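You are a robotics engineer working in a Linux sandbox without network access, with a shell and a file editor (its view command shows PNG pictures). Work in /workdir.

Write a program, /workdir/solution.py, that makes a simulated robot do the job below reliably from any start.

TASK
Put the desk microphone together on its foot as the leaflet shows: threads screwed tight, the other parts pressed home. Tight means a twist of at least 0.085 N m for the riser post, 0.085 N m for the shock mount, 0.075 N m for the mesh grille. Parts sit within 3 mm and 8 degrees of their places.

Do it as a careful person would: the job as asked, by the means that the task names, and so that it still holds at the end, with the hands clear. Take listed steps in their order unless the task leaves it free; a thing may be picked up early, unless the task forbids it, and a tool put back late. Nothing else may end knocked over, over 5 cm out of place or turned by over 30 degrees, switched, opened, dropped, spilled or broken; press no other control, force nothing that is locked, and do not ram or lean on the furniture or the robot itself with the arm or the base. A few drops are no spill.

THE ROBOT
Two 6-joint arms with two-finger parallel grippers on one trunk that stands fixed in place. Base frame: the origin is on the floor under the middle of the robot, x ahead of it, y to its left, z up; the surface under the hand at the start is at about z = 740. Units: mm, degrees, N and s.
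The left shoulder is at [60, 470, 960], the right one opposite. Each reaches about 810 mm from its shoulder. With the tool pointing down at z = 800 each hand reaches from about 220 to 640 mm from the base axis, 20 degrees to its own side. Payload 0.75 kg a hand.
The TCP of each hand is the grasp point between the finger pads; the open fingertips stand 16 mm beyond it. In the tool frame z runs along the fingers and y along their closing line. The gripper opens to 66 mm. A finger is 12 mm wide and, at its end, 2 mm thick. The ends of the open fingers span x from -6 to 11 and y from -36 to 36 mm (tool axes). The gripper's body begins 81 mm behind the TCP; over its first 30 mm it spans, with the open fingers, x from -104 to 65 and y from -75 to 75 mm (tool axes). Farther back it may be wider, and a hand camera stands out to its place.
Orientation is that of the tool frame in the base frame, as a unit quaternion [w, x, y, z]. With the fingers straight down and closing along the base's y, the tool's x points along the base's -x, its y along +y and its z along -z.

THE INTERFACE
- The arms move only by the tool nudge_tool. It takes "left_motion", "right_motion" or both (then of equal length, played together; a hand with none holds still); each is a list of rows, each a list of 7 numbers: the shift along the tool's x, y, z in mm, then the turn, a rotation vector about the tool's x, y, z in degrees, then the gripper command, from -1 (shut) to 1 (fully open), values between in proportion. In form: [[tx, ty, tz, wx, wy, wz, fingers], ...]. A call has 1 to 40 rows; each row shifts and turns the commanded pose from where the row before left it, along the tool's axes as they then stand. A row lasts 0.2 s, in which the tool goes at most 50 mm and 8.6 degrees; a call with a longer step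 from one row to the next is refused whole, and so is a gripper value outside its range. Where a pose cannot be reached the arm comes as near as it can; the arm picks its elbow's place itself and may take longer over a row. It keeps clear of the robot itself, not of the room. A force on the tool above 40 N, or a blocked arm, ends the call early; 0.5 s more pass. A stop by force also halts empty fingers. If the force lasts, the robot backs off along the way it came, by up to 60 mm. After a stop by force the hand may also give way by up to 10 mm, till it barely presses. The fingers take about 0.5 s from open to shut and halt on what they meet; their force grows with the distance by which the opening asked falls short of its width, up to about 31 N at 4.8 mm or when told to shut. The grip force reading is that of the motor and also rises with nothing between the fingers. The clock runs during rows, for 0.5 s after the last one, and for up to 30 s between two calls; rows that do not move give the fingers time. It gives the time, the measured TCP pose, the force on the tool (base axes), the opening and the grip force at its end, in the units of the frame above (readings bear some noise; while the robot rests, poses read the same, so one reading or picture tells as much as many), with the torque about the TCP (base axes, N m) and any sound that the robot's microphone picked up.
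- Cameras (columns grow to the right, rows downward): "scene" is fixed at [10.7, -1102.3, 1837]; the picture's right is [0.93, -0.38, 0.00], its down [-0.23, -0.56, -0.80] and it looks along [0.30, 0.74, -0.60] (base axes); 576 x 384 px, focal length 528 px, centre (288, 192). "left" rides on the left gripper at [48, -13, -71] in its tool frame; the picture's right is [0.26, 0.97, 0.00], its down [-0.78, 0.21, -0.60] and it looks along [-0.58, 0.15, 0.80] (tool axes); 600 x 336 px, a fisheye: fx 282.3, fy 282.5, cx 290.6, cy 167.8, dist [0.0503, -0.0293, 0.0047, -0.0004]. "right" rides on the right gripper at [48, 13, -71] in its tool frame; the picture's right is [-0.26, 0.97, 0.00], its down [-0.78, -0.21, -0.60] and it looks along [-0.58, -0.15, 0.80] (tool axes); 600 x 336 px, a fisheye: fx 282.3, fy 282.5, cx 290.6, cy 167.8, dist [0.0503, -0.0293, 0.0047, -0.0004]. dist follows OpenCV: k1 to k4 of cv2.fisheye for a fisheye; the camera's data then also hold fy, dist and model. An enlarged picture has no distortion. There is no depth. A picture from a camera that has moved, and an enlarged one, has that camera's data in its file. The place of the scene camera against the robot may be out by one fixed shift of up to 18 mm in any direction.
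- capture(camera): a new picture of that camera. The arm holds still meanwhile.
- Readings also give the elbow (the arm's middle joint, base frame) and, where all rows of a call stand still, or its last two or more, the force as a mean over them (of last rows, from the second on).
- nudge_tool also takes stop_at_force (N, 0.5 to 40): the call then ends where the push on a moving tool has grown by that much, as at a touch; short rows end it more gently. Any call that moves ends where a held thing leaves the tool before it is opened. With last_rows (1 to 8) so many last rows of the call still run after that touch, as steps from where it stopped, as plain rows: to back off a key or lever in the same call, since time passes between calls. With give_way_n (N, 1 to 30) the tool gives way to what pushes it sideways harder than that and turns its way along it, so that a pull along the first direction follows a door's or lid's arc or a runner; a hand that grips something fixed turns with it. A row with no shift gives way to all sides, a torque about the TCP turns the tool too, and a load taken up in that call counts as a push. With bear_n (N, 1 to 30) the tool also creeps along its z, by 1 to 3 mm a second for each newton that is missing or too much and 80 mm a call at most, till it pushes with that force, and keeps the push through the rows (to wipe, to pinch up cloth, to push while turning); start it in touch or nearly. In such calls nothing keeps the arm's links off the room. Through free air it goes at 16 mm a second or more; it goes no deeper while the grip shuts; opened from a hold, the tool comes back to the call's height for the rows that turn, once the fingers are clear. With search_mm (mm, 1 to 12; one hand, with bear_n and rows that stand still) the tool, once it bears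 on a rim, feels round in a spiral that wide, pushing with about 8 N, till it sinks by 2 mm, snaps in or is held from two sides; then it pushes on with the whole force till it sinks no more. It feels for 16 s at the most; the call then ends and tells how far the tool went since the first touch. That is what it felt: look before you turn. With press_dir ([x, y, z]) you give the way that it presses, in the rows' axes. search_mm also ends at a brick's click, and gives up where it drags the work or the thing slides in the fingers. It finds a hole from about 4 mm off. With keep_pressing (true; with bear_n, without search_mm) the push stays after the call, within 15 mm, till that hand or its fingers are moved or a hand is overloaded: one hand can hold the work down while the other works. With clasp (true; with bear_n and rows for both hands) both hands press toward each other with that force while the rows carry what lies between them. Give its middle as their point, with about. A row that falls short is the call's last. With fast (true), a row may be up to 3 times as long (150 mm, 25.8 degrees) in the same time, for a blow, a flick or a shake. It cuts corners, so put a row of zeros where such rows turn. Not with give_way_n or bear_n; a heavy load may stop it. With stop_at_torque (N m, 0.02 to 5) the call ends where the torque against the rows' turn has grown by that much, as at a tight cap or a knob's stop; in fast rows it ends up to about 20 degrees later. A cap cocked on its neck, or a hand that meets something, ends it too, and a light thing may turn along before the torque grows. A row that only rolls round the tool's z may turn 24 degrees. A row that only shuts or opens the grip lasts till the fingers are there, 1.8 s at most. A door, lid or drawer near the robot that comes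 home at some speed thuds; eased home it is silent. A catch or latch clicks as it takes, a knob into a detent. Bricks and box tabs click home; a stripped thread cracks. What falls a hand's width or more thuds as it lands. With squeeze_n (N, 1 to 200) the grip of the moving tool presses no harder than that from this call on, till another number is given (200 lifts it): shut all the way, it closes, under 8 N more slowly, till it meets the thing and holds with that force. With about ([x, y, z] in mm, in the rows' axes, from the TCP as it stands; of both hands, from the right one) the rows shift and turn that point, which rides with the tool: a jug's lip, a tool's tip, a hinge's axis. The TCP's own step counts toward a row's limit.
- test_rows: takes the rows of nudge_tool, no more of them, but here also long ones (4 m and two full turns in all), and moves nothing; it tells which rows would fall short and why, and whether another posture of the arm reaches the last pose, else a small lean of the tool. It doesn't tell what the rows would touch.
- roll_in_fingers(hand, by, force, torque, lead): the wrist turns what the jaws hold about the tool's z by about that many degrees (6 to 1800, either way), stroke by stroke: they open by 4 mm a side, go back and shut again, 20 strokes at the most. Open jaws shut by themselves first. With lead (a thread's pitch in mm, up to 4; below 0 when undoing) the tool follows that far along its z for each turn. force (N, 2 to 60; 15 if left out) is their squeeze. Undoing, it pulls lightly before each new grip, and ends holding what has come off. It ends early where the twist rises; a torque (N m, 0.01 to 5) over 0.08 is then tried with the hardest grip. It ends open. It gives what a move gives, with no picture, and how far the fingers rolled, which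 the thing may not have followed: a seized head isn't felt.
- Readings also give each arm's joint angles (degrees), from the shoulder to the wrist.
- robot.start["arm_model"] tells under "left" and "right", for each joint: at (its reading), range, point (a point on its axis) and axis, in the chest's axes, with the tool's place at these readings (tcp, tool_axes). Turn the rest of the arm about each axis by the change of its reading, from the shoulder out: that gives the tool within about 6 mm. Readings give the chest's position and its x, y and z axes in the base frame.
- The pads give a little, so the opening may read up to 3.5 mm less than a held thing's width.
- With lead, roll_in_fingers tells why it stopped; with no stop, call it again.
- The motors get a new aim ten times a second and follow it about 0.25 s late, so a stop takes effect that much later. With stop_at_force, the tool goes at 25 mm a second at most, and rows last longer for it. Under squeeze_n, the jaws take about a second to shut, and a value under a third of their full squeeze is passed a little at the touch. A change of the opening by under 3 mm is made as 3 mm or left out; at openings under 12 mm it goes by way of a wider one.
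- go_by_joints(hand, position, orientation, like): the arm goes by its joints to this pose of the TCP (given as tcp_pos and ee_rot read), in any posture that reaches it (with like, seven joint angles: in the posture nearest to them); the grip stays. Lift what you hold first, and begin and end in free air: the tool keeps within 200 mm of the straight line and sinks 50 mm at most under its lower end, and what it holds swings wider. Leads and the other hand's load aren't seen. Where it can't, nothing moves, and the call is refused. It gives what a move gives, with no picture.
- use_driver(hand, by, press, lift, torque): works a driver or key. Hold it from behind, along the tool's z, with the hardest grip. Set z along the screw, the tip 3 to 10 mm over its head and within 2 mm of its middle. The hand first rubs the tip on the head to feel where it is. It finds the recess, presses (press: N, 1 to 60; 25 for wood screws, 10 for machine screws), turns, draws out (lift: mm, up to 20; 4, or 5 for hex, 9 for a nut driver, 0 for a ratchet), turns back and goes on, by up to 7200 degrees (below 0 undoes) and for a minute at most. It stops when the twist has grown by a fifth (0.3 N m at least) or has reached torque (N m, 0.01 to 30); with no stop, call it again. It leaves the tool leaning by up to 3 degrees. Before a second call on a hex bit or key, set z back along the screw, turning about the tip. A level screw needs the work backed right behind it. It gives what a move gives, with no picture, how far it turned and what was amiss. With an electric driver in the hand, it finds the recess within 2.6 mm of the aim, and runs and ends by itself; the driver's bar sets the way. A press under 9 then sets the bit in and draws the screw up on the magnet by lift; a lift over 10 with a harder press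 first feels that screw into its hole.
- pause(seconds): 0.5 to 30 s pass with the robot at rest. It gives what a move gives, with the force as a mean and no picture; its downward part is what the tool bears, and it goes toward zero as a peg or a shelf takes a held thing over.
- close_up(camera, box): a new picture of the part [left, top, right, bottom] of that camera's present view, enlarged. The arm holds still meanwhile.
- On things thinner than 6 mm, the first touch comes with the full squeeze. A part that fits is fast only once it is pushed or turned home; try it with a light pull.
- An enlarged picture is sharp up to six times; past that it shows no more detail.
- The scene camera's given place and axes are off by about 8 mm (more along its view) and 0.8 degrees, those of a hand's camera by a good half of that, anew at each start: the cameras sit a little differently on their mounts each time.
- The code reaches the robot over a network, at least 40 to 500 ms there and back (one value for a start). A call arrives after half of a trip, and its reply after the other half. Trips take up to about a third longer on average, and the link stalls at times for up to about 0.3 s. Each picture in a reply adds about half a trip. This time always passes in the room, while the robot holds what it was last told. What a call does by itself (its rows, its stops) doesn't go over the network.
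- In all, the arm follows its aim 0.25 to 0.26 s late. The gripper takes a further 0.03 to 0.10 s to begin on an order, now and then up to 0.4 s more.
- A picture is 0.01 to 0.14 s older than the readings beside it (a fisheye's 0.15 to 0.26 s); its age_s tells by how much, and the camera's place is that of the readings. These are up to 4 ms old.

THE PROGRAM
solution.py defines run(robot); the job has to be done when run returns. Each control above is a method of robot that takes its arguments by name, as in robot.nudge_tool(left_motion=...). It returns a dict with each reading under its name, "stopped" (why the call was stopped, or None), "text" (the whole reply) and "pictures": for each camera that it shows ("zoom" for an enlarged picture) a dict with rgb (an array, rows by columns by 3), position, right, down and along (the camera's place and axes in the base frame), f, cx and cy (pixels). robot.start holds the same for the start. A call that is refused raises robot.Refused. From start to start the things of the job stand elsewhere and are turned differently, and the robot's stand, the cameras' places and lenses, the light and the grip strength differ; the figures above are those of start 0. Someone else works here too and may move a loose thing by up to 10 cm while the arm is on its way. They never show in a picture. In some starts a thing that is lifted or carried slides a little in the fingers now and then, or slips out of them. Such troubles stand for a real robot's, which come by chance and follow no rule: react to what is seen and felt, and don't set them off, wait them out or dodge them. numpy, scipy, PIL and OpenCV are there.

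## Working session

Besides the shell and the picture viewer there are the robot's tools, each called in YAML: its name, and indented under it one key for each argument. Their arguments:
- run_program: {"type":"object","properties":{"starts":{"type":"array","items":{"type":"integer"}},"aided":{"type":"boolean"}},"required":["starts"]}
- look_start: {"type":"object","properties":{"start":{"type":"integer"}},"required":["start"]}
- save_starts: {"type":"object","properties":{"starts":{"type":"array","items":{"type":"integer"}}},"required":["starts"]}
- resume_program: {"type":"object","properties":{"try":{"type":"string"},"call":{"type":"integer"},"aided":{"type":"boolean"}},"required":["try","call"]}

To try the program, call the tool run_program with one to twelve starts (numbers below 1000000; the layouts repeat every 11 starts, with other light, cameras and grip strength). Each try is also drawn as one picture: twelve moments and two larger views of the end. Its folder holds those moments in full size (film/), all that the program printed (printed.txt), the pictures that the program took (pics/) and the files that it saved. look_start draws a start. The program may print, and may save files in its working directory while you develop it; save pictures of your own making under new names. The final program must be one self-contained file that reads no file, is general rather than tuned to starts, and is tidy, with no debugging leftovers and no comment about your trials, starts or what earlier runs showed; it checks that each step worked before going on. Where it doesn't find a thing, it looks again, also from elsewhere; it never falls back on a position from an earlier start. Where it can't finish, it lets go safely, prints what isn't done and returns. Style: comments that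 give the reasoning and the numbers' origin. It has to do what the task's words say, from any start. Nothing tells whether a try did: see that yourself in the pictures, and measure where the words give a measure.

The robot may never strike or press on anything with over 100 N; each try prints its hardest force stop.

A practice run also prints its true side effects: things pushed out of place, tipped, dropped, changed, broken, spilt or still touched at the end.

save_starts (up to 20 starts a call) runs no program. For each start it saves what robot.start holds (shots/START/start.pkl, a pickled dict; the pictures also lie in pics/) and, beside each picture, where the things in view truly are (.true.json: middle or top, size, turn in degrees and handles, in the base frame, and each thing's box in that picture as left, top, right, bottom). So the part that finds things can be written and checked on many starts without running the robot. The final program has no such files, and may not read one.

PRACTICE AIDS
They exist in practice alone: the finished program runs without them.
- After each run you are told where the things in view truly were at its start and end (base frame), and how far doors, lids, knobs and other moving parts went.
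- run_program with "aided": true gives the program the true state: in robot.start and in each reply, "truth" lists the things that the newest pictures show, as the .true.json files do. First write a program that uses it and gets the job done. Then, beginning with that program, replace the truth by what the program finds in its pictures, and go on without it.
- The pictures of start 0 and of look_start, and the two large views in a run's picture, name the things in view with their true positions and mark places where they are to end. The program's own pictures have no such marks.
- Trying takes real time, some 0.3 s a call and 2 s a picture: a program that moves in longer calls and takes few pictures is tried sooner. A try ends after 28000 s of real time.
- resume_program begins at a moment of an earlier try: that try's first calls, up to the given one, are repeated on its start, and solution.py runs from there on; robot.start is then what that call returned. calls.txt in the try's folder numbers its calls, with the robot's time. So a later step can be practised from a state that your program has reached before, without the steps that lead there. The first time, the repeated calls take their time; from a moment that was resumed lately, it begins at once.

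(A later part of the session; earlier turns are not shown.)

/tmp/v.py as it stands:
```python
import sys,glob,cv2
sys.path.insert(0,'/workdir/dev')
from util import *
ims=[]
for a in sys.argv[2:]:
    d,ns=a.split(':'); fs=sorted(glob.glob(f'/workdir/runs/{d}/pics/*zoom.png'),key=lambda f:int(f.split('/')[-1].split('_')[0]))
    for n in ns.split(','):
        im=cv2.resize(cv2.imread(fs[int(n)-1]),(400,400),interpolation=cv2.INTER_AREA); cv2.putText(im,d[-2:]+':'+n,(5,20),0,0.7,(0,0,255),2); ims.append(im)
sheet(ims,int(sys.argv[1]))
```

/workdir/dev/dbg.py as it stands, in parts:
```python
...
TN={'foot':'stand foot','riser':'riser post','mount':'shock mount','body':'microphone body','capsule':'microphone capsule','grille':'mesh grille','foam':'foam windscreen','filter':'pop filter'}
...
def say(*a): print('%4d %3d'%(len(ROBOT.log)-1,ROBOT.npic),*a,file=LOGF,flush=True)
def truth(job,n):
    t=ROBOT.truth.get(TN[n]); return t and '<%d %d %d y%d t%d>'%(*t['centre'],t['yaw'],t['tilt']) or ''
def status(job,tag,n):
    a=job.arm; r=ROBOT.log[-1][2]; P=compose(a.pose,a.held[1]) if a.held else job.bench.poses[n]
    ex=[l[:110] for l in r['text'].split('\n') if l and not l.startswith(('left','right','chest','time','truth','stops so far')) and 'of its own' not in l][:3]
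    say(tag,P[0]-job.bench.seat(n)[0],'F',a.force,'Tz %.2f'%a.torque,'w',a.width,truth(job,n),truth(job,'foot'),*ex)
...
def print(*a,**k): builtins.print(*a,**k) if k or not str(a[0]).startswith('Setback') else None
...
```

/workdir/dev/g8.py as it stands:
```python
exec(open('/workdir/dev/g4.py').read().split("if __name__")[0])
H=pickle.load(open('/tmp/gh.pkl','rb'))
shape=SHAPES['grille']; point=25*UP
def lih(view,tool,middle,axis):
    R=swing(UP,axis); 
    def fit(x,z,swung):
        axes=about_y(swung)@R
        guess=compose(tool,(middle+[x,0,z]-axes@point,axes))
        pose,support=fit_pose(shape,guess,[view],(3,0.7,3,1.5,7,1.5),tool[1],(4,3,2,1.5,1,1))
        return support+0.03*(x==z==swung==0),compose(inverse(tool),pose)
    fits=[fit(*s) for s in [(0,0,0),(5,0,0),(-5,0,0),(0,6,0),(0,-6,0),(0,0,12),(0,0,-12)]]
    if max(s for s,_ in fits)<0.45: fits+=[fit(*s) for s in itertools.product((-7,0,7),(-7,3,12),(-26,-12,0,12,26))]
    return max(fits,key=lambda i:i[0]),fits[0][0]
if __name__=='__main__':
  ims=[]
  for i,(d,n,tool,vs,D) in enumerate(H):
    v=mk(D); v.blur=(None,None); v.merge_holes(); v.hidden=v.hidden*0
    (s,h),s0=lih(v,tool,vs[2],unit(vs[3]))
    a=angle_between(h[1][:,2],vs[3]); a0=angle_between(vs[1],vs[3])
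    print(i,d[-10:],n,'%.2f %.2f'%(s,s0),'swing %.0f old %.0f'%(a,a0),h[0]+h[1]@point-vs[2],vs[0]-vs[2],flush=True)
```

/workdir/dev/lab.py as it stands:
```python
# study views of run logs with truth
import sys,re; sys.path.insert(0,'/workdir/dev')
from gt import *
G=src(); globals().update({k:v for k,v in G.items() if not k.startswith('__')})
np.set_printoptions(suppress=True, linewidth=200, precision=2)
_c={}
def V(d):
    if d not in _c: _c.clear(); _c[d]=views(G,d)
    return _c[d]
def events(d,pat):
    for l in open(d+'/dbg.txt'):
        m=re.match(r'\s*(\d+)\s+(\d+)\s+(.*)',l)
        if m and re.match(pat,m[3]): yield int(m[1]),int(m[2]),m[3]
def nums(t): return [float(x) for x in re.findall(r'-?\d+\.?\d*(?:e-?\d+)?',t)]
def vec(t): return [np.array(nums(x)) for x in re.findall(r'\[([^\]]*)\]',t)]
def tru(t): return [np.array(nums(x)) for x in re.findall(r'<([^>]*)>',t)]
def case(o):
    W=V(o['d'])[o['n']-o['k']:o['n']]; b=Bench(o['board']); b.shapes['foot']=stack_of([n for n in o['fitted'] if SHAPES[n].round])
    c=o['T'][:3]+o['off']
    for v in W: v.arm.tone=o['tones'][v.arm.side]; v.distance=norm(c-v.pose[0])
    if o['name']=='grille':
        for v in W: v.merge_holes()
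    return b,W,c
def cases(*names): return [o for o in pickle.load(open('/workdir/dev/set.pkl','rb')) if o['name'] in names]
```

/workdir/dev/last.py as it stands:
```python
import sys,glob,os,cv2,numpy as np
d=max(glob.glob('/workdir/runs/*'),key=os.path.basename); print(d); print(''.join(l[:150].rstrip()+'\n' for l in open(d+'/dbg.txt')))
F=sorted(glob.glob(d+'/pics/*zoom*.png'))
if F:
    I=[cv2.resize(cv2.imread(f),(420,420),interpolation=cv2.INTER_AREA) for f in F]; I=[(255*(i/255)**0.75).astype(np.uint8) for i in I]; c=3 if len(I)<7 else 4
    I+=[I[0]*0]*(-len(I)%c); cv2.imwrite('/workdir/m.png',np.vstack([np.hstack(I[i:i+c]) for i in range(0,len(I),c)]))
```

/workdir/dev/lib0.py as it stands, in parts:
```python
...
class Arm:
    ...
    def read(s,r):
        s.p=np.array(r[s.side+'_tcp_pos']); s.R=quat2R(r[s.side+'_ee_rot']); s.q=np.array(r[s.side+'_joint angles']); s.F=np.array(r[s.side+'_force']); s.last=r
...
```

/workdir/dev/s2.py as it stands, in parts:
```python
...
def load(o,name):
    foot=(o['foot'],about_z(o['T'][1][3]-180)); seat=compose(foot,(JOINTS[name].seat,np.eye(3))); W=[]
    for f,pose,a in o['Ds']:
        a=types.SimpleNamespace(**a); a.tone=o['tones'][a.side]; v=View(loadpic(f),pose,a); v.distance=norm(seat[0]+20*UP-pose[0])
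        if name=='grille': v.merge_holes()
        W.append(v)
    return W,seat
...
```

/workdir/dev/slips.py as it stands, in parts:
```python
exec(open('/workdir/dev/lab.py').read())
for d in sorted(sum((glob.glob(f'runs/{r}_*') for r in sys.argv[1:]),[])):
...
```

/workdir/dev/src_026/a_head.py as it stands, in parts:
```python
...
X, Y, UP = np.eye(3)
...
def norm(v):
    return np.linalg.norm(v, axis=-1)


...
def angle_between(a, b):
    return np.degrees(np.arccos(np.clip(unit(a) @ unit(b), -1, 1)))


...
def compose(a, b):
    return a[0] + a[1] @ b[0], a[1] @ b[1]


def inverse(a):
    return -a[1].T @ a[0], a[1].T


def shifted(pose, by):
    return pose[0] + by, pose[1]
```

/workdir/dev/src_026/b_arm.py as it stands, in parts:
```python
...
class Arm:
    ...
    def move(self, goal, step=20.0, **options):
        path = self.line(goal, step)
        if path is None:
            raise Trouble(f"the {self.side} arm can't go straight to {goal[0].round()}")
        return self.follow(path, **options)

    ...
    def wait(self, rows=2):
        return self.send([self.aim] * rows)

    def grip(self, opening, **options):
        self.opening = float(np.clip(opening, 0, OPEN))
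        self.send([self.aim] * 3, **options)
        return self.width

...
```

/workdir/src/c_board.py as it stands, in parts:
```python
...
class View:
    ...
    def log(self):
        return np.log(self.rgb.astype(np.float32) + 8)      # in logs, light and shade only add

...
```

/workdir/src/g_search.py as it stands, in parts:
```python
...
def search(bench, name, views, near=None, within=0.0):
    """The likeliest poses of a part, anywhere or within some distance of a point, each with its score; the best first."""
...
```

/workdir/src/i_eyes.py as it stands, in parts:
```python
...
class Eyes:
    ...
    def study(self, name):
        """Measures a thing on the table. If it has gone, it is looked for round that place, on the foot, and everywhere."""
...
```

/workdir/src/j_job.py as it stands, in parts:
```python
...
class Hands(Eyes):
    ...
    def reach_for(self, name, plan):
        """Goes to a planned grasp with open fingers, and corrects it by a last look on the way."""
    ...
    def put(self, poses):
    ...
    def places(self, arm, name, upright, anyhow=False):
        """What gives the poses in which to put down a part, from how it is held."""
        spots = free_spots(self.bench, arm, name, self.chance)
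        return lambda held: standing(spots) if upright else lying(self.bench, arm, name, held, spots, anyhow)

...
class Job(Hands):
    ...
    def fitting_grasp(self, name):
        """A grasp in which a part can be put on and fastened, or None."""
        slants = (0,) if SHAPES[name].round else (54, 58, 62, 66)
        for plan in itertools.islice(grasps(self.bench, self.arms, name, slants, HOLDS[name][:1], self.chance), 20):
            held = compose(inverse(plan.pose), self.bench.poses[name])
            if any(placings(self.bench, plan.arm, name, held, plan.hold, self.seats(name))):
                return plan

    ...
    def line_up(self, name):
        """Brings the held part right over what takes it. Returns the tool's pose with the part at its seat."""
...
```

View /workdir/m.png

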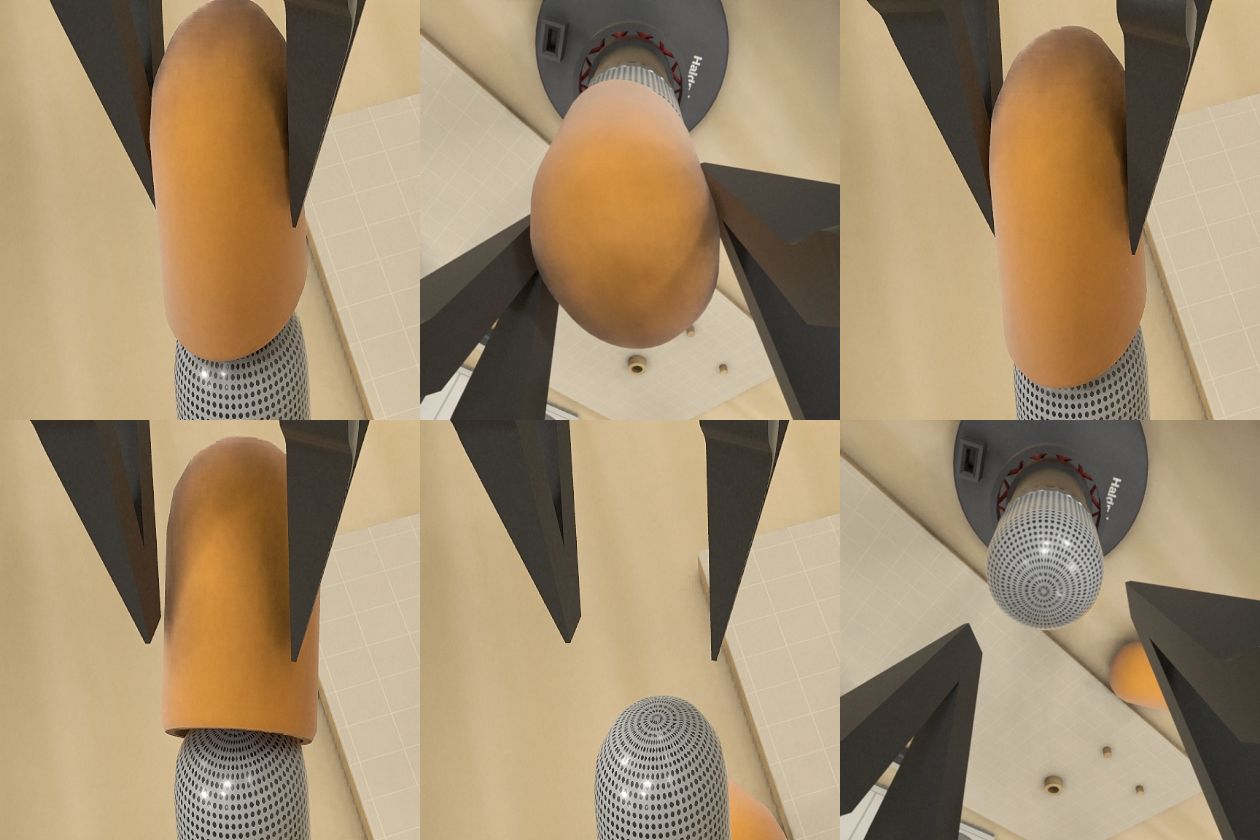

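```bash
cd /workdir; cat > /tmp/w.py <<'E'
import pickle,sys,glob,re
for d in sorted(glob.glob('runs/02[2-6]_start*')):
    try: T=open(d+'/dbg.txt').read().split('\n'); L=pickle.load(open(d+'/log.pkl','rb'))
    except Exception: continue
    for j,l in enumerate(T):
        if 'take foam' in l:
            side=l.split()[4]
            w=[x for x in T[j:j+5] if 'width' in x]
            if not w: continue
            i=int(w[0].split()[0]); kw=L[i][1]; m=kw.get(side+'_motion')
            nxt=[x for x in T[j+1:j+14] if re.search('put foam|TROUBLE|check foam|down',x)]
            print(d[5:],round(m[-1][6]*33+33),kw.get('squeeze_n'),[(L[k][2].get(side+'_gripper_width'),L[k][2].get(side+'_finger_force')) for k in (i,i+1,i+2,i+4) if k<len(L)],' | '.join(re.sub(r'\s+',' ',x[9:])[:20]+''.join(re.findall(r'<\d+ -?\d+ (\d+) y-?\d+( t\d+)',x)[:1][0] if '<' in x else '') for x in nxt[:2]))
E
python3 /tmp/w.py
```

```text
023_start11 0 12 [(35.5, 7.3), (32.3, 8.3), (65.8, 0.0), (65.8, 0.1)] TROUBLE the fingers  | TROUBLE the foam doe
023_start11 0 12 [(43.0, 5.4), (33.0, 9.6), (31.4, 10.1), (31.2, 9.9)] TROUBLE the foam doe | TROUBLE the foam doe
023_start21 0 12 [(35.0, 7.5), (32.4, 8.5), (65.9, 0.1), (65.9, 0.0)] TROUBLE the fingers 
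025_start24 49 200 [(49.0, 0.4), (49.0, 0.3), (49.0, 0.3), (66.1, 0.0)] TROUBLE the right ar | TROUBLE the right ar
025_start24 49 200 [(49.0, 0.7), (49.0, 0.8), (49.0, 0.8), (66.1, 0.1)] TROUBLE the right ar | TROUBLE the right ar
025_start26 49 200 [(49.2, 1.1), (48.5, 0.7), (48.5, 0.5), (65.3, 0.0)] TROUBLE the right ar | TROUBLE the right ar
025_start26 49 200 [(49.2, 1.0), (49.2, 0.8), (49.2, 0.7), (49.2, 0.2)]  down [ 0.21 1.73 40949 t3
025_start28 49 200 [(49.1, 0.9), (49.1, 0.1), (49.1, 0.8), (66.0, 0.1)] TROUBLE the right ar | TROUBLE the right ar
025_start28 49 200 [(49.1, 0.9), (48.9, 0.8)] TROUBLE the right ar
026_start33 0 5 [(46.2, 3.4), (41.0, 2.7), (41.0, 2.8), (41.0, 2.5)]  down [ 0.68 1.76 30952 t2 | check foam 0.21 [ 0.767 t90
026_start35 0 5 [(43.7, 1.9), (39.8, 2.5), (39.8, 3.0), (39.8, 3.0)]  down [-1.75 1.97 37956 t1 | check foam 0.35 [ 0.934 t16
026_start36 0 5 [(43.4, 8.5), (40.3, 3.0), (40.3, 2.7), (40.3, 2.9)] put foam [ 39.19 27.
026_start36 0 5 [(43.9, 2.5), (39.8, 2.1), (39.8, 2.7), (39.8, 2.5)]  down [ 0.68 1.11 32952 t1 | check foam 0.64 [-0.920 t0
026_start37 0 5 [(46.8, 3.1), (41.3, 2.7), (41.3, 2.8), (41.3, 2.2)]  down [ 0.64 0.95 34953 t1 | check foam 0.33 [ 0.933 t14
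026_start38 0 5 [(46.4, 5.4), (41.8, 2.4), (40.7, 3.0), (40.7, 2.4)]  down [ 0.31 0.64 34952 t1 | check foam 0.32 [ 1.935 t15
026_start39 0 5 [(43.7, 2.6), (39.4, 2.4), (39.6, 3.0), (39.6, 2.7)]  down [ 1.03 0.99 32952 t1 | check foam 0.24 [-0.938 t29
026_start40 0 5 [(43.8, 3.2), (38.6, 2.7), (38.6, 2.9), (38.6, 3.0)] put foam [ 39.56 26.
026_start40 0 5 [(46.1, 5.2), (40.2, 2.6), (39.0, 2.8), (39.0, 3.3)]  down [ 0.96 2.7 41.952 t1 | check foam 0.29 [ 1.935 t14
026_start41 0 5 [(45.5, 3.4), (39.3, 4.0), (38.7, 3.1), (38.7, 3.4)]  down [ 0.38 -0.51 4952 t1 | check foam 0.35 [ 1.935 t14
026_start42 0 5 [(44.0, 2.1), (40.2, 2.8), (40.2, 2.4), (40.2, 2.1)]  down [-0.27 0.4 32.952 t1 | check foam 0.16 [-0.766 t90
026_start42 0 5 [(43.0, 3.5), (40.0, 2.5), (40.0, 2.8), (40.0, 2.5)] put foam [ 37.3 28.8 | put foam [ 24.24 59.
026_start42 0 5 [(44.5, 4.0), (40.1, 1.8), (40.1, 2.7), (40.1, 2.7)] put foam [ 24.24 59.
026_start42 0 5 [(45.4, 1.3), (40.3, 2.8), (40.2, 2.6), (40.2, 2.7)]  down [ 1.13 0.6 31.952 t3 | check foam 0.53 [ 0.920 t0
026_start43 0 5 [(43.2, 8.4), (41.4, 3.0), (41.4, 2.8), (40.3, 3.2)]  down [-0.89 1.05 35953 t1 | check foam 0.47 [-0.920 t0
```

```bash
cd /workdir; cat > /tmp/w2.py <<'E'
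import pickle,sys,glob,re
for d in ['runs/025_start24','runs/025_start26','runs/025_start28']:
    T=open(d+'/dbg.txt').read().split('\n'); L=pickle.load(open(d+'/log.pkl','rb'))
    for j,l in enumerate(T):
        if 'take foam' in l:
            side=l.split()[4]
            w=[x for x in T[j:j+5] if 'width' in x]
            if not w: continue
            i=int(w[0].split()[0]); print(d,i)
            for k in range(i-1,i+4):
                n,kw,r=L[k]; f=[t for t in r.get('truth') or [] if 'foam' in t['name']]
                print('  ',k,n,len(kw.get(side+'_motion',[])),r.get(side+'_tcp_pos'),r.get(side+'_gripper_width'),r.get(side+'_finger_force'),str(r.get('stopped'))[:70],f and (f[0]['centre'],f[0]['tilt']))
E
python3 /tmp/w2.py; grep -n -A12 "take foam" runs/025_start26/dbg.txt | tail -14 | cut -c1-170
```

```text
runs/025_start24 767
   766 nudge_tool 8 [424.4, -144.8, 779.1] 65.7 0.0 None ([423.0, -138.0, 775.0], 12)
   767 nudge_tool 3 [426.2, -144.0, 779.1] 49.0 0.4 None ([424.0, -139.0, 775.0], 13)
   768 nudge_tool 9 [426.0, -143.9, 779.0] 49.0 0.3 stopped in row 1 (right hand): the held thing left the tool; the comma ([424.0, -139.0, 775.0], 13)
   769 go_by_joints 0 [425.7, -144.4, 778.9] 49.0 0.3 None ([424.0, -140.0, 775.0], 13)
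   770 nudge_tool 3 [425.7, -144.4, 779.1] 66.1 0.1 None ([424.0, -140.0, 775.0], 13)
runs/025_start24 826
   825 nudge_tool 8 [420.4, -148.0, 778.8] 65.7 0.1 None ([425.0, -141.0, 775.0], 13)
   826 nudge_tool 3 [421.7, -147.4, 779.0] 49.0 0.7 None ([425.0, -143.0, 775.0], 13)
   827 nudge_tool 9 [421.9, -147.8, 779.1] 49.0 0.8 stopped in row 1 (right hand): the held thing left the tool; the comma ([425.0, -143.0, 775.0], 14)
   828 go_by_joints 0 [421.8, -147.7, 779.2] 49.0 0.8 None ([425.0, -143.0, 776.0], 13)
   829 nudge_tool 3 [421.8, -147.5, 779.3] 66.1 0.0 None ([425.0, -143.0, 775.0], 14)
runs/025_start26 624
   623 nudge_tool 7 [541.8, -244.7, 787.9] 66.0 0.0 None ([538.0, -246.0, 778.0], 0)
   624 nudge_tool 3 [541.2, -244.8, 786.9] 49.2 1.1 None ([539.0, -247.0, 778.0], 0)
   625 nudge_tool 9 [541.0, -246.3, 823.7] 48.5 0.7 stopped in row 9 (right hand): the held thing left the tool; the comma ([538.0, -249.0, 815.0], 1)
   626 go_by_joints 0 [540.9, -246.7, 823.8] 48.5 0.5 None ([538.0, -250.0, 815.0], 1)
   627 nudge_tool 3 [541.2, -246.3, 824.0] 65.3 0.1 None ([538.0, -250.0, 778.0], 0)
runs/025_start26 685
   684 nudge_tool 6 [540.7, -249.2, 787.0] 66.0 0.0 None ([538.0, -251.0, 778.0], 0)
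   685 nudge_tool 3 [539.9, -249.4, 785.7] 49.2 1.0 None ([537.0, -252.0, 778.0], 0)
   686 nudge_tool 9 [539.2, -249.9, 821.0] 49.2 0.8 None ([537.0, -253.0, 813.0], 0)
   687 nudge_tool 24 [308.8, 5.5, 981.6] 49.2 0.7 None ([310.0, 0.0, 974.0], 0)
   688 close_up 0 None None None None ([310.0, 0.0, 974.0], 0)
runs/025_start28 635
   634 nudge_tool 7 [544.4, -336.7, 777.2] 65.8 0.0 None ([542.0, -336.0, 770.0], 0)
   635 nudge_tool 3 [544.3, -336.7, 776.7] 49.1 0.9 None ([542.0, -336.0, 770.0], 1)
   636 nudge_tool 9 [543.6, -337.0, 776.6] 49.1 0.1 stopped in row 1 (right hand): the held thing left the tool; the comma ([541.0, -336.0, 770.0], 1)
   637 go_by_joints 0 [543.9, -337.1, 776.6] 49.1 0.8 None ([541.0, -336.0, 770.0], 1)
   638 nudge_tool 3 [543.5, -337.3, 776.7] 66.0 0.0 None ([541.0, -336.0, 770.0], 0)
runs/025_start28 672
   671 nudge_tool 7 [542.1, -331.6, 778.3] 65.8 0.0 None ([540.0, -335.0, 770.0], 0)
   672 nudge_tool 3 [542.1, -331.8, 777.0] 49.1 0.9 None ([541.0, -335.0, 770.0], 0)
   673 nudge_tool 9 [541.7, -331.7, 776.9] 48.9 0.8 stopped in row 1 (right hand): the held thing left the tool; the comma ([541.0, -335.0, 770.0], 0)
220- 679 144 study foam 1.09 0.53 [ 533.34 -250.52  747.63] [0.01 0.   1.  ] 94 <538 -251 778 y-80 t0>
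221: 679 144 take foam right [24.77 46.82 70.54  0.18 63.01 -9.8 ] 0.0 [ 0.  0. 32.]
222- 681 145   confirm foam 0.62 [-0.19 -0.03  0.29] [0. 0. 1.]
223- 684 145   at [-0.12  0.63 -0.89] [1.7 1.8 2.5]
224- 685 145   width 49.2
225- 688 146   in hand foam [0.51, 0.3, 0.05, 0.36, 0.18, 0.33, 0.25, 0.51] [0.77 0.29 6.62] [-0.03  0.   -1.  ] was [1.93 0.   3.58] [ 0.  0. -1.] 49.2
226- 695 149   confirm foot 0.57 [1.19 0.55 0.41] [-0.  0.  1.]
227- 698 149   hover 55.78333333333333 [ 0.22 -0.32  0.35] [62.29 36.4  52.68  0.01 89.07  2.29]
228- 703 149   hover 49 [ 0.57 -0.2  -0.84] [62.3  36.41 53.72  0.04 88.1   3.01]
229- 703 149 STATE hover_foam 703
230- 704 149   down [ 0.21  1.73 40.39] F [ 7.  12.1  2.2] Tz 0.03 w 49.2 <311 1 949 y-54 t3> <311 1 756 y25 t0>
231- 705 150   in hand foam [0.51, 0.17, 0.38, 0.37, 0.22, 0.31, 0.32, 0.51] [0.79 0.41 6.69] [-0.03 -0.   -1.  ] was [0.77 0.29 6.62] [-0.03  0.   -1.  ] 49.2
232- 705 150   on [ 0.85  1.08 40.15] F [ 7.  12.1  2.2] Tz 0.03 w 49.2 <311 1 949 y-54 t3> <311 1 756 y25 t0>
233- 706 150   press 4 27.6 [ 0.    0.   40.15] F [1.4  2.98 5.78] Tz 0.04 w 49.2 <312 1 944 y-51 t1> <311 1 756 y25 t0>Traceback (most recent call last):
  File "/tmp/w2.py", line 11, in <module>
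    n,kw,r=L[k]; f=[t for t in r.get('truth') or [] if 'foam' in t['name']]
           ~^^^
IndexError: list index out of range
```

```bash
cd /workdir; cp -r src dev/src_027; cat > dev/foam_variant.py <<'E'
def step(tag,f):
    try: f()
    except Trouble as e: say('T',str(e)[:90])
    status(job,tag,'foam')
def T(): return ROBOT.truth[TN['foam']]
B=job.bench
def away():
    arm.move(shifted(arm.pose,25*UP),step=5); job.put(job.places(arm,'foam',True))
away()
for W,H in (50.5,24),(52,20),(51.3,22),(49.5,26):
    job.study('foam'); plan=job.fitting_grasp('foam'); job.reach_for('foam',plan); arm=job.arm
    arm.grip(W-3.4,squeeze_n=200); arm.grip(W); arm.wait(10); say('W',W,arm.width,ROBOT.log[-1][2][arm.side+'_finger_force'])
    p,R=compose(inverse(arm.pose),B.poses['foam']); arm.held='foam',(p*[1,0,1],R); del B.poses['foam']
    step('lift',lambda:arm.move(shifted(arm.pose,38*UP),step=6,free=False))
    goal=job.line_up('foam'); status(job,'hover','foam')
    step('down',lambda:arm.move(shifted(goal,H*UP),step=2,free=False))
    step('open',lambda:arm.grip(66)); step('wait',lambda:arm.wait(10))
    t=T()
    if t['tilt']>15: break
    z=t['centre'][2]-918.5
    arm.move(shifted(goal,(z+4)*UP),step=4); arm.grip(0,squeeze_n=5); arm.wait(8)
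    step('pull',lambda:arm.move(shifted(goal,50*UP),step=4,free=False))
    if T()['centre'][2]<950: break
    away()
E
```

```text
(no output)
```

resume_program:
  try: "027_start52"
  call: 559
  aided: true

```text
start 52: the program ran to its end; ended at 1259 s after 49 calls; force stops 0; side effects: guest foam is still touched; picture: runs/032_start52/film.png
truly, at the start (base frame, mm): stand foot middle [389.0, 137.0, 764.0], turned 81.0 degrees; riser post middle [305.0, 332.0, 750.0], turned -175.0 degrees; shock mount middle [526.0, 196.0, 767.0], turned -69.0 degrees; microphone body middle [535.0, 295.0, 767.0], turned -107.0 degrees; microphone capsule middle [394.0, 24.0, 763.0], turned 95.0 degrees; mesh grille middle [453.0, 0.0, 774.0], turned -90.0 degrees; foam windscreen middle [401.0, -147.0, 775.0], turned -141.0 degrees; pop filter middle [593.0, 2.0, 765.0], turned 0.0 degrees; beige project board middle [515.0, 120.0, 750.0], turned -90.0 degrees; microphone leaflet middle [783.0, 60.0, 873.0], turned -85.0 degrees
truly, at the end (base frame, mm): stand foot middle [309.0, -3.0, 769.0], turned 32.0 degrees; riser post middle [308.0, -2.0, 797.0], turned -59.0 degrees; shock mount middle [306.0, -1.0, 830.0], turned 180.0 degrees; microphone body middle [304.0, 0.0, 862.0], turned 15.0 degrees; mesh grille middle [300.0, 2.0, 915.0], turned -77.0 degrees; foam windscreen middle [299.0, 2.0, 932.0], turned -167.0 degrees; pop filter middle [593.0, 2.0, 765.0], turned 0.0 degrees; beige project board middle [515.0, 120.0, 750.0], turned -90.0 degrees
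```

```bash
cd /workdir; python3 dev/last.py | grep -v -e confirm -e 'hover 4' -e study -e " at " -e STATE
```

```text
/workdir/runs/032_start52
   0   0 resumed /workdir/runs/027_start52/state_559_hover_foam.pkl
   6   0 put foam [ 43.71  32.   101.89  -0.07  45.79   3.65] [-0.63 -0.88 -1.06] [-6.2 -6.   6.3]
  12   2 take foam right [ 43.95  31.93 101.75  -0.5   46.33  -1.39] 0.0 [ 0.  0. 32.]
  20   3 W 50.5 50.4 0.8
  21   3 lift [  61.04 -186.99 -110.43] F [-0.4 -0.8 -6.2] Tz 0.04 w 50.4 <363 -183 806 y176 t0> <302 3 756 y29 t0>
  42   6 hover [-0.32  0.25 44.25] F [ -4.2 -10.3  -1.4] Tz -0.04 w 50.4 <301 4 960 y-169 t0> <302 3 756 y29 t0>
  43   6 down [-0.33  1.19 21.56] F [4.5 5.6 5. ] Tz 0.04 w 50.6 <302 5 940 y-168 t5> <302 3 756 y29 t0>
  44   6 open [-1.02  0.44 21.47] F [-3.17 -7.45 -0.8 ] Tz 0.03 w 65.5 <302 3 920 y-171 t0> <302 3 756 y29 t0>
  45   6 wait [-1.13  0.62 21.38] F [-4.23 -9.23 -1.42] Tz 0.04 w 65.5 <302 3 920 y-171 t0> <302 3 756 y29 t0>
  49   6 pull [-4.18 -3.59 29.99] F [-10.1 -18.9 -19.6] Tz -0.05 w 42.7 <299 2 932 y-167 t5> <309 -3 769 y32 t4>
  49   6 END robot 1259 s, real 129 s, cpu 3 s
```

```bash
cd /workdir; cat > /tmp/w3.py <<'E'
exec(open('/workdir/dev/lab.py').read())
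for d in sorted(glob.glob('runs/02[567]_start*')):
    T=open(d+'/dbg.txt').read().split('\n')
    for j,l in enumerate(T):
        if ' in hand' in l:
            v=vec(l)
            if len(v)<5: continue
            a=angle_between(v[2],v[4]); s=v[1]-v[3]
            if a>6 or norm(s)>5:
                nxt=[re.sub(r'\s+',' ',x[9:])[:45] for x in T[j+1:j+22] if re.search('put |TROUBLE|check ',x)]
                print(d[5:],l[:5],l.split()[4],v[0][-1],'swing %.0f'%a,s.round(),nxt[:1])
E
python3 /tmp/w3.py; sed -n 22,81p runs/027_start50/dbg.txt | cut -c1-200
```

```text
025_start22  148  riser 0.56 swing 6 [ 0.  0. -1.] ['check riser 0.57 [-0.33 0.43 0.17] 0.8 foot [']
025_start23  594  grille 0.47 swing 4 [2. 0. 5.] ['TROUBLE the grille is not where it was']
025_start26  125  riser 0.73 swing 0 [-1. -0.  6.] []
025_start26  484  grille 0.41 swing 11 [-6.  0.  4.] []
025_start28  438  grille 0.53 swing 6 [ 2.  0. -3.] ["TROUBLE the grille can't be brought to its pl"]
025_start28  466  grille 0.58 swing 2 [-0.  0.  6.] ['put grille [ 23.68 61.73 62.27 36.29 100.88 -']
025_start28  513  grille 0.68 swing 8 [-1.  0. -0.] ['check grille 0.58 [ 0.13 0.01 -0.05] 0.6 foot']
025_start30  446  grille 0.44 swing 29 [ 6. -0. -8.] ['put grille [42.82 36.25 98.34 1.1 60.4 2.93] ']
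025_start31  258  mount 0.76 swing 6 [ 0. -0. -0.] ['TROUBLE the left arm was stopped: stopped in ']
025_start32  523  grille 0.4 swing 25 [-0.  0. -5.] ['TROUBLE the right arm was stopped: stopped in']
025_start32  553  grille 0.51 swing 3 [6. 0. 2.] ['TROUBLE the right arm was stopped: stopped in']
025_start32  586  grille 0.53 swing 9 [-1.  1. -0.] ['TROUBLE the right arm was stopped: stopped in']
026_start33  448  grille 0.5 swing 11 [-0.  0.  3.] ['put grille [41.58 55.5 64.56 0.89 96.5 1.38] ']
026_start33  466  grille 0.44 swing 26 [-0. -0. -5.] []
026_start33  492  grille 0.51 swing 1 [ 8.  0. 10.] []
026_start33  495  grille 0.51 swing 13 [-1.  0.  0.] []
026_start33  498  grille 0.6 swing 11 [ 1. -0.  1.] []
026_start33  517  grille 0.49 swing 1 [-6. -0. -8.] []
026_start33  541  grille 0.39 swing 14 [ 1. -0.  9.] ['check grille 0.55 [ 0.12 0.51 -0.06] 1.2 foot']
026_start34  120  grille 0.52 swing 3 [-2. -0.  7.] ['put grille [ 62.37 60.76 67.74 -40.34 98.92 1']
026_start35  535  grille 0.45 swing 11 [ 1. -0. 10.] []
026_start35  546  grille 0.52 swing 3 [ 0. -0. -5.] ['check grille 0.54 [-0.27 -0.07 0.02] 0.7 foot']
026_start35  549  grille 0.54 swing 2 [-1.  0. -6.] ['check grille 0.54 [-0.27 -0.07 0.02] 0.7 foot']
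026_start36  258  mount 0.81 swing 6 [-0.  0. -0.] ['check mount 0.78 [-0.18 -0.01 0.12] 0.1 foot ']
026_start36  388  body 0.76 swing 1 [0. 0. 9.] ['check body 0.66 [-0.03 -0.15 -0.15] 0.1 foot ']
026_start38  469  grille 0.52 swing 2 [-0. -1.  5.] ['put grille [ 36.01 59.69 67.07 -35.43 99.13 1']
026_start38  487  grille 0.35 swing 10 [ 5.  0. -6.] []
026_start38  498  grille 0.62 swing 13 [-8. -1.  6.] []
026_start38  522  grille 0.31 swing 13 [7. 0. 3.] ['check grille 0.53 [-0.55 -0.01 -0.06] 1.4 foo']
026_start38  685  filter 0.75 swing 6 [ 2.  0. -2.] ['put filter [ 41.78 53.25 76.25 -30.09 87.93 1']
026_start38  704  filter 0.67 swing 9 [ 1. -0. -3.] ['check filter 0.43 [ 0.43 -1.62 1.24] 0.4 foot']
026_start39  268  mount 0.82 swing 6 [-0. -0. -0.] ['check mount 0.73 [0. 0.3 0.13] 0.3 foot [303.']
026_start39  485  grille 0.52 swing 7 [3. 0. 4.] ['check grille 0.57 [-0.24 -0.06 0.15] 0.4 foot']
026_start40  494  grille 0.42 swing 3 [-1. -1. 12.] ['put grille [ 25.04 61.73 65.91 39.62 101.2 -1']
026_start40  513  grille 0.48 swing 26 [-7. -0.  2.] []
026_start40  531  grille 0.5 swing 15 [ 8. -0. -5.] []
026_start40  537  grille 0.68 swing 12 [ 2.  0. -0.] []
026_start40  557  grille 0.66 swing 10 [1. 0. 2.] ['check grille 0.49 [-0.18 0.01 -0.04] 1.0 foot']
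026_start40  751  filter 0.66 swing 9 [ 0.  0. -3.] ['check filter 0.43 [ 0.25 -0.05 0.1 ] 0.2 foot']
026_start41  407  body 0.65 swing 1 [-0.  0.  8.] ['check body 0.69 [-0.02 0.2 -0.16] 0.1 foot [3']
026_start42  506  grille 0.52 swing 25 [-8. -0.  3.] ['TROUBLE the fingers shut to 24.6 mm on the gr']
026_start42  525  grille 0.5 swing 13 [-0. -0. 13.] ['TROUBLE the fingers shut to 24.6 mm on the gr']
026_start43  232  mount 0.79 swing 9 [-0. -0. -0.] ['check mount 0.68 [-0.45 -0.05 0.13] 0.4 foot ']
026_start43  235  mount 0.79 swing 8 [ 2.  0. -1.] ['check mount 0.68 [-0.45 -0.05 0.13] 0.4 foot ']
026_start43  449  grille 0.45 swing 5 [-2.  0.  8.] ["TROUBLE the grille can't be brought to its pl"]
026_start43  531  grille 0.41 swing 14 [ 6.  0. -7.] ['TROUBLE the grille is not where it was']
026_start43  553  grille 0.47 swing 12 [-6.  0.  4.] ['TROUBLE the grille is not where it was']
026_start43  556  grille 0.64 swing 16 [1. 0. 0.] ['TROUBLE the grille is not where it was']
027_start45  540  grille 0.48 swing 5 [ 0.  0. 10.] []
027_start49  149  riser 0.75 swing 8 [-2. -0. -4.] []
027_start49  262  mount 0.79 swing 7 [-1. -0.  0.] ['check mount 0.72 [-0.33 -0.03 0.12] 0.2 foot ']
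027_start50  130  riser 0.54 swing 26 [-7.  0. 13.] ['TROUBLE the riser is not where it was']
027_start51  220  mount 0.73 swing 0 [-0.  1.  6.] []
027_start53  237  mount 0.76 swing 7 [-0.  0. -0.] ['check mount 0.8 [0.11 0.16 0.08] 0.2 foot [29']
027_start53  240  mount 0.77 swing 6 [ 2. -0. -1.] ['check mount 0.8 [0.11 0.16 0.08] 0.2 foot [29']
027_start53  640  filter 0.73 swing 10 [-1.  1. -2.] ['check filter 0.47 [ 0.09 -0.01 0.26] 0.2 foot']
027_start54  152  riser 0.62 swing 3 [-2. -0.  8.] ["TROUBLE the riser can't be brought to its pla"]
027_start54  561  grille 0.6 swing 6 [ 1. -0. -1.] ['put grille [ 65.53 46.83 92.51 -47.27 75.64 1']
027_start55  744  filter 0.66 swing 2 [6. 0. 3.] ["TROUBLE the filter doesn't go on"]
027_start55  747  filter 0.78 swing 14 [-0.  0. -3.] ["TROUBLE the filter doesn't go on"]
027_start55  768  filter 0.67 swing 13 [-1.  0. -2.] ["TROUBLE the filter doesn't go on"]
 102  36   confirm riser 0.32 [ 0.2  -0.22 -0.61] [-0.96 -0.3   0.  ]
 106  36   at [-0.25  0.53 -0.5 ] [-7.9 -6.3  3.9]
 107  36   width 19.0
 110  37   in hand riser [0.71, 0.44, 0.27, 0.6, 0.39, 0.6, 0.63, 0.71] [ 1.47  1.   11.96] [-0.89 -0.01 -0.46] was [ 1.58  0.   10.26] [-0.89 -0.   -0.46] 18.7
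 114  37 put riser [  19.45   44.83  107.9    68.13   70.83 -151.79] [ 0.79 -0.29 -0.05] [-8.6 -3.   7.8]
 120  39 study riser 0.89 0.49 [ 335.44 -178.19  739.87] [0. 0. 1.] 85 <338 -179 766 y-53 t0>
 120  39 take riser right [ 46.88  30.05 106.96  -0.01  43.04   1.77] 0.0 [ 0.  0. 27.]
 122  40   confirm riser 0.37 [-0.01  0.28 -0.84] [-0.  0.  1.]
 126  40   at [0.9  0.17 0.01] [1.8 2.5 4. ]
 127  40   width 19.0
 130  41   in hand riser [0.27, 0.13, 0.18, 0.33, 0.22, 0.24, 0.17, 0.54] [-4.63  0.35 15.56] [ 0.44  0.02 -0.9 ] was [1.89 0.   2.99] [-0.  0. -1.] 18.7
 135  43   confirm foot 0.51 [0.19 0.8  0.22] [ 0.   -0.01  1.  ]
 145  43   hover 18.0 [ 0.4  -0.04  1.73] [54.63 60.3  41.21 20.94 93.06 53.01]
 150  43   hover 14 [-0.52 -0.06  0.47] [54.2  60.53 41.48 21.74 92.61 52.58]
 150  43 STATE hover_riser 150
 151  43   down [ 2.2  -0.79  2.6 ] F [-3.  -4.   1.7] Tz -0.03 w 18.7 <309 6 789 y-99 t26> <315 5 756 y35 t0>
 152  44   in hand riser [0.5, 0.26, 0.45, 0.45, 0.26, 0.44, 0.44, 0.5] [-5.41  0.55 17.52] [ 0.45  0.03 -0.89] was [-4.63  0.35 15.56] [ 0.44  0.02 -0.9 ] 18.7
 152  44   sunk? [ 2.21 -0.43  0.81] F [-3.  -4.   1.7] Tz -0.03 w 18.7 <309 6 789 y-99 t26> <315 5 756 y35 t0>
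 158  45   confirm riser 0.16 [ 0.62 -0.65  0.08] [-0. -0.  1.]
 158  45 TROUBLE the riser is not where it was
 165  47 study foot 0.92 0.53 [317.17  12.33 739.17] [0.   0.01 1.  ] -54 <322 11 756 y35 t0>
 165  47 STATE begin_riser 165
 169  49 check riser 0.16 [-0.65 -1.04  5.29] 0.8 foot [317.46  12.08 739.68] <346 -14 763 y123 t90> <322 11 756 y35 t0> 0.3
 169  49 TROUBLE the riser is not to be seen on the microphone
 174  51 study foot 1.17 0.64 [316.81  11.61 739.46] [ 0.01 -0.01  1.  ] -54 <322 11 756 y35 t0>
 178  53 study riser 0.18 0.09 [380.    30.46 745.93] [0.95 0.25 0.17] 154 <346 -14 763 y123 t90>
 190  59   searched riser 75 0.66 [285.47  41.73 761.44] <346 -14 763 y123 t90>
 194  61 study riser 0.79 0.17 [260.95  48.36 760.16] [ 0.84 -0.5   0.22] -135 <346 -14 763 y123 t90>
 194  61   searched riser 75 0.6 [326.03  10.5  761.82] <346 -14 763 y123 t90>
 198  63 study riser 0.72 0.35 [321.02  11.78 755.92] [0.22 0.5  0.84] -82 <346 -14 763 y123 t90>
 199  63 take riser right [62.37 59.9  45.03 -1.63 78.3  -0.98] 0.4 [ 0.  0. 27.]
 201  64   confirm riser 0.07 [0.94 1.6  0.02] [0.22 0.5  0.84]
 201  64 TROUBLE the riser is not where it was
 227  76 found foot 0.99 [316.98  11.67 751.52] [ 0.   -0.08  1.  ] <322 11 756 y35 t0>
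 227  76 found foam 1.0 [ 539.06 -332.88  766.72] [-0.05  0.01  1.  ] <541 -337 770 y-153 t0>
 227  76 found filter 1.04 [ 649.12 -201.3   762.98] [ 0.01 -1.   -0.03] <650 -176 765 y-1 t90>
 227  76 found mount 1.18 [475.61 162.51 771.67] [0.05 0.   1.  ] <482 160 767 y145 t0>
 227  76 found body 0.96 [638.64  12.39 766.15] [-0.56  0.83  0.03] <643 7 767 y-147 t90>
 227  76 found capsule 1.1 [ 574.16 -205.38  767.29] [-0.04  0.01  1.  ] <577 -209 763 y-11 t0>
 227  76 found grille 0.84 [ 442.49 -271.84  768.49] [0.87 0.5  0.01] <447 -274 768 y120 t90>
 227  76 found riser 0.44 [707.63  20.65 770.65] [ 0.56 -0.17 -0.81] <346 -14 763 y123 t90>
 231  78 study foot 1.02 0.58 [317.06  12.28 740.  ] [ 0.   -0.01  1.  ] -54 <322 11 756 y35 t0>
 231  78 take foot left [60.2  61.99 43.43 -0.   75.16  6.13] 0.2 [0, 50, 24]
 233  79   confirm foot 0.64 [-0.14 -0.18 -0.41] [ 0.01 -0.02  1.  ]
 236  79   at [-1.71 -0.64 -1.06] [ 1.7 -4.8  3.7]
 237  79   width 20.4
 238  79   slid 4 [-6.39 -5.01  0.9 ] [ 0.73 -0.17  0.17  0.19 -0.47  1.07] [-5.1 22.7  1.7] 20.6
 245  81 study foot 1.04 0.63 [306.23   6.08 739.85] [-0.   -0.01  1.  ] -52 <311 4 756 y37 t0>
 245  81 STATE begin_riser 245
 247  82 study riser 0.68 0.49 [711.42  22.64 762.86] [-0.64  0.49  0.59] -118 <325 -23 763 y108 t90>
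 247  82 TROUBLE there is no way to take the riser
 252  84 study foot 1.15 0.63 [305.86   5.98 739.73] [ 0.   -0.02  1.  ] -52 <311 4 756 y37 t0>
 252  84 STATE begin_riser 252
 256  86 study riser 0.66 0.29 [722.92  12.8  751.33] [-0.42  0.05  0.91] -93 <325 -23 763 y108 t90>
 256  86 TROUBLE there is no way to take the riser
 261  88 study foot 1.07 0.72 [305.87   5.53 739.29] [ 0. -0.  1.] -53 <311 4 756 y37 t0>
 261  88 STATE begin_riser 261
 263  89 study riser 0.69 0.29 [712.63  22.69 763.89] [-0.67  0.32  0.67] -95 <325 -23 763 y108 t90>
 263  89 TROUBLE there is no way to take the riser
 266  89 END robot 688 s, real 1430 s, cpu 138 s
```

```bash
cd /workdir; cat > /tmp/w4.py <<'E'
exec(open('/workdir/dev/lab.py').read())
L=pickle.load(open('runs/027_start50/log.pkl','rb'))
for k in list(range(126,137))+[150,151,152,153,154]:
    n,kw,r=L[k]; f=[t for t in r.get('truth') or [] if 'riser' in t['name']]
    q=r.get('right_ee_rot'); z=q and Rotation.from_quat([*q[1:],q[0]]).as_matrix()[:,2]
    print(k,n,r.get('right_tcp_pos'),z,r.get('right_gripper_width'),f and (f[0]['centre'],f[0]['tilt']))
E
python3 /tmp/w4.py; python3 /tmp/v.py 3 027_start50:40,41,44
```

```text
126 nudge_tool [339.8, -175.8, 770.3] [ 0. -0. -1.] 35.8 ([338.0, -179.0, 766.0], 0)
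127 nudge_tool [339.8, -176.3, 769.3] [ 0.   -0.01 -1.  ] 19.0 ([337.0, -178.0, 766.0], 0)
128 nudge_tool [336.9, -179.1, 804.6] [-0.01 -0.01 -1.  ] 18.7 ([334.0, -182.0, 786.0], 0)
129 nudge_tool [315.5, 8.0, 821.3] [ 0. -0. -1.] 18.7 ([314.0, 5.0, 803.0], 0)
130 close_up None None None ([314.0, 5.0, 803.0], 0)
131 nudge_tool [319.1, 4.1, 837.3] [-0.43  0.02 -0.9 ] 18.7 ([308.0, 5.0, 823.0], 26)
132 nudge_tool [325.3, -49.9, 832.7] [-0.44  0.01 -0.9 ] 18.7 ([314.0, -49.0, 818.0], 26)
133 close_up None None None ([314.0, -49.0, 818.0], 26)
134 nudge_tool [328.0, 2.9, 836.2] [-0.44  0.01 -0.9 ] 18.7 ([317.0, 4.0, 822.0], 26)
135 close_up None None None ([317.0, 4.0, 822.0], 26)
136 nudge_tool [318.5, 6.3, 824.1] [-0.44  0.01 -0.9 ] 18.7 ([308.0, 7.0, 810.0], 26)
150 nudge_tool [318.1, 5.4, 814.2] [-0.44  0.02 -0.9 ] 18.7 ([307.0, 7.0, 800.0], 26)
151 nudge_tool [319.5, 4.6, 803.3] [-0.43  0.02 -0.9 ] 18.7 ([309.0, 6.0, 789.0], 26)
152 close_up None None None ([309.0, 6.0, 789.0], 26)
153 go_by_joints [319.3, 4.5, 802.9] [-0.43  0.02 -0.9 ] 18.7 ([308.0, 6.0, 789.0], 26)
154 nudge_tool [319.3, 4.6, 803.0] [-0.43  0.02 -0.9 ] 35.8 ([310.0, 12.0, 785.0], 33)
```

View /workdir/m.png

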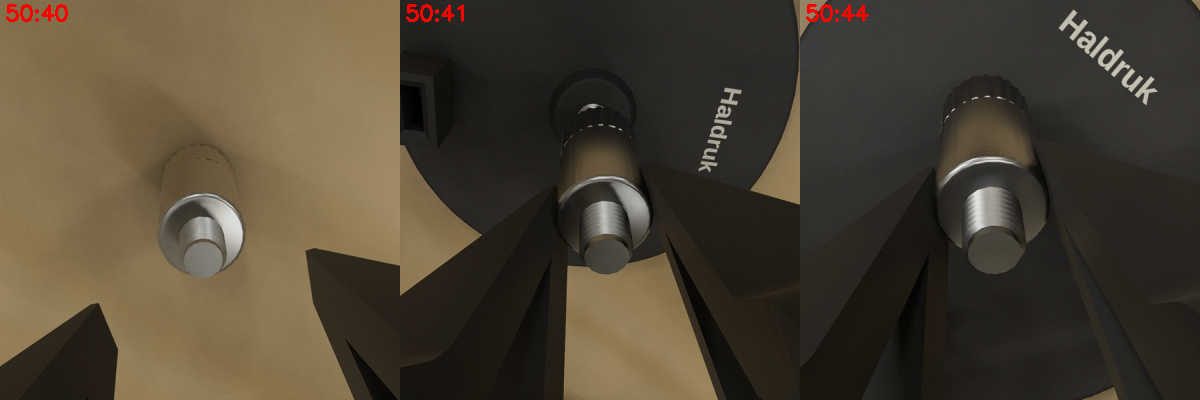

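```bash
cd /workdir; sed -n 1,60p dev/gt.py; cat dev/g9.py | head -40
```

```text
import sys; sys.path.insert(0,'/workdir/dev')
from util import *
np.set_printoptions(suppress=True,precision=2,linewidth=200)
def src(): 
    g=load_src(*[f[len('/workdir/'):] for f in sorted(glob.glob('/workdir/src/*.py'))]); g['say']=lambda *a:None; return g
TN={'foot':'stand foot','riser':'riser post','mount':'shock mount','body':'microphone body','capsule':'microphone capsule','grille':'mesh grille','foam':'foam windscreen','filter':'pop filter'}
def truths(d):
    L=pickle.load(open(d+'/log.pkl','rb')); T={}
    for n,kw,r in L:
        for t in r.get('truth') or []: T.setdefault(t['name'],[]).append(t)
    return T
if __name__=='__main__':
    G=src(); globals().update({k:v for k,v in G.items() if not k.startswith('__')}); out={}
    for s in range(11,22):
        d=f'runs/013_start{s}'; V=views(G,d); T=truths(d); board=pickle.load(open(d+'/cal.pkl','rb'))[0]
        off=np.r_[board[0][:2]-T['beige project board'][0]['centre'][:2],0]; out[s]={}; line=''
        for n in TN:
            a,t=T[TN[n]][0],T[TN[n]][-1]; moved=norm(np.subtract(a['centre'],t['centre']))>5; sh=SHAPES[n]; c=np.array(a['centre'])+off
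            W=sorted([v for v in V if v.free(v.project(c)) and (c-v.pose[0])@v.pose[1][:,2]>50],key=lambda v:norm(v.pose[0]-c))[:5]
            t=a
            if n=='foot': Rs=[about_z(t['yaw']+180)]
            elif n=='filter': Rs=[about_z(t['yaw'])@turn([90,0,0])]
            elif t['tilt']<20: Rs=[np.eye(3)]
            else: Rs=[about_z(t['yaw']+k)@turn([t['tilt'],0,0]) for k in (0,90,180,270)]
            P,sup=max((fit_pose(sh,(c-R@sh.middle,R),W) for R in Rs),key=lambda r:r[1])
            out[s][n]=P,sup,moved; line+=f" {n}:{sup:.2f}{'M' if moved else ''}({norm(P[0]+P[1]@sh.middle-c):.0f},{len(W)})"
        print(s,line,flush=True)
    pickle.dump(out,open('/workdir/dev/gt.pkl','wb'))
exec(open("/workdir/dev/g8.py").read().rsplit("if __name__",1)[0])
ims=[]
for i in (2,5,21,22,23,36,44,48,60,63,79,83):
    d,n,tool,vs,D=H[i]; v=mk(D); v.blur=(None,None); v.merge_holes(); v.hidden=v.hidden*0
    (s,h),s0=lih(v,tool,vs[2],unit(vs[3]))
    print(i,round(s,2),h[0]+h[1]@point,h[1][:,2])
    im=overlay(v,[(shape,compose(tool,h))],col=(0,0,255)); cv2.putText(im,str(i),(10,40),0,1.2,(0,0,255),2)
    ims.append(cv2.resize(im,(400,400),interpolation=cv2.INTER_AREA))
sheet(ims,4)
```

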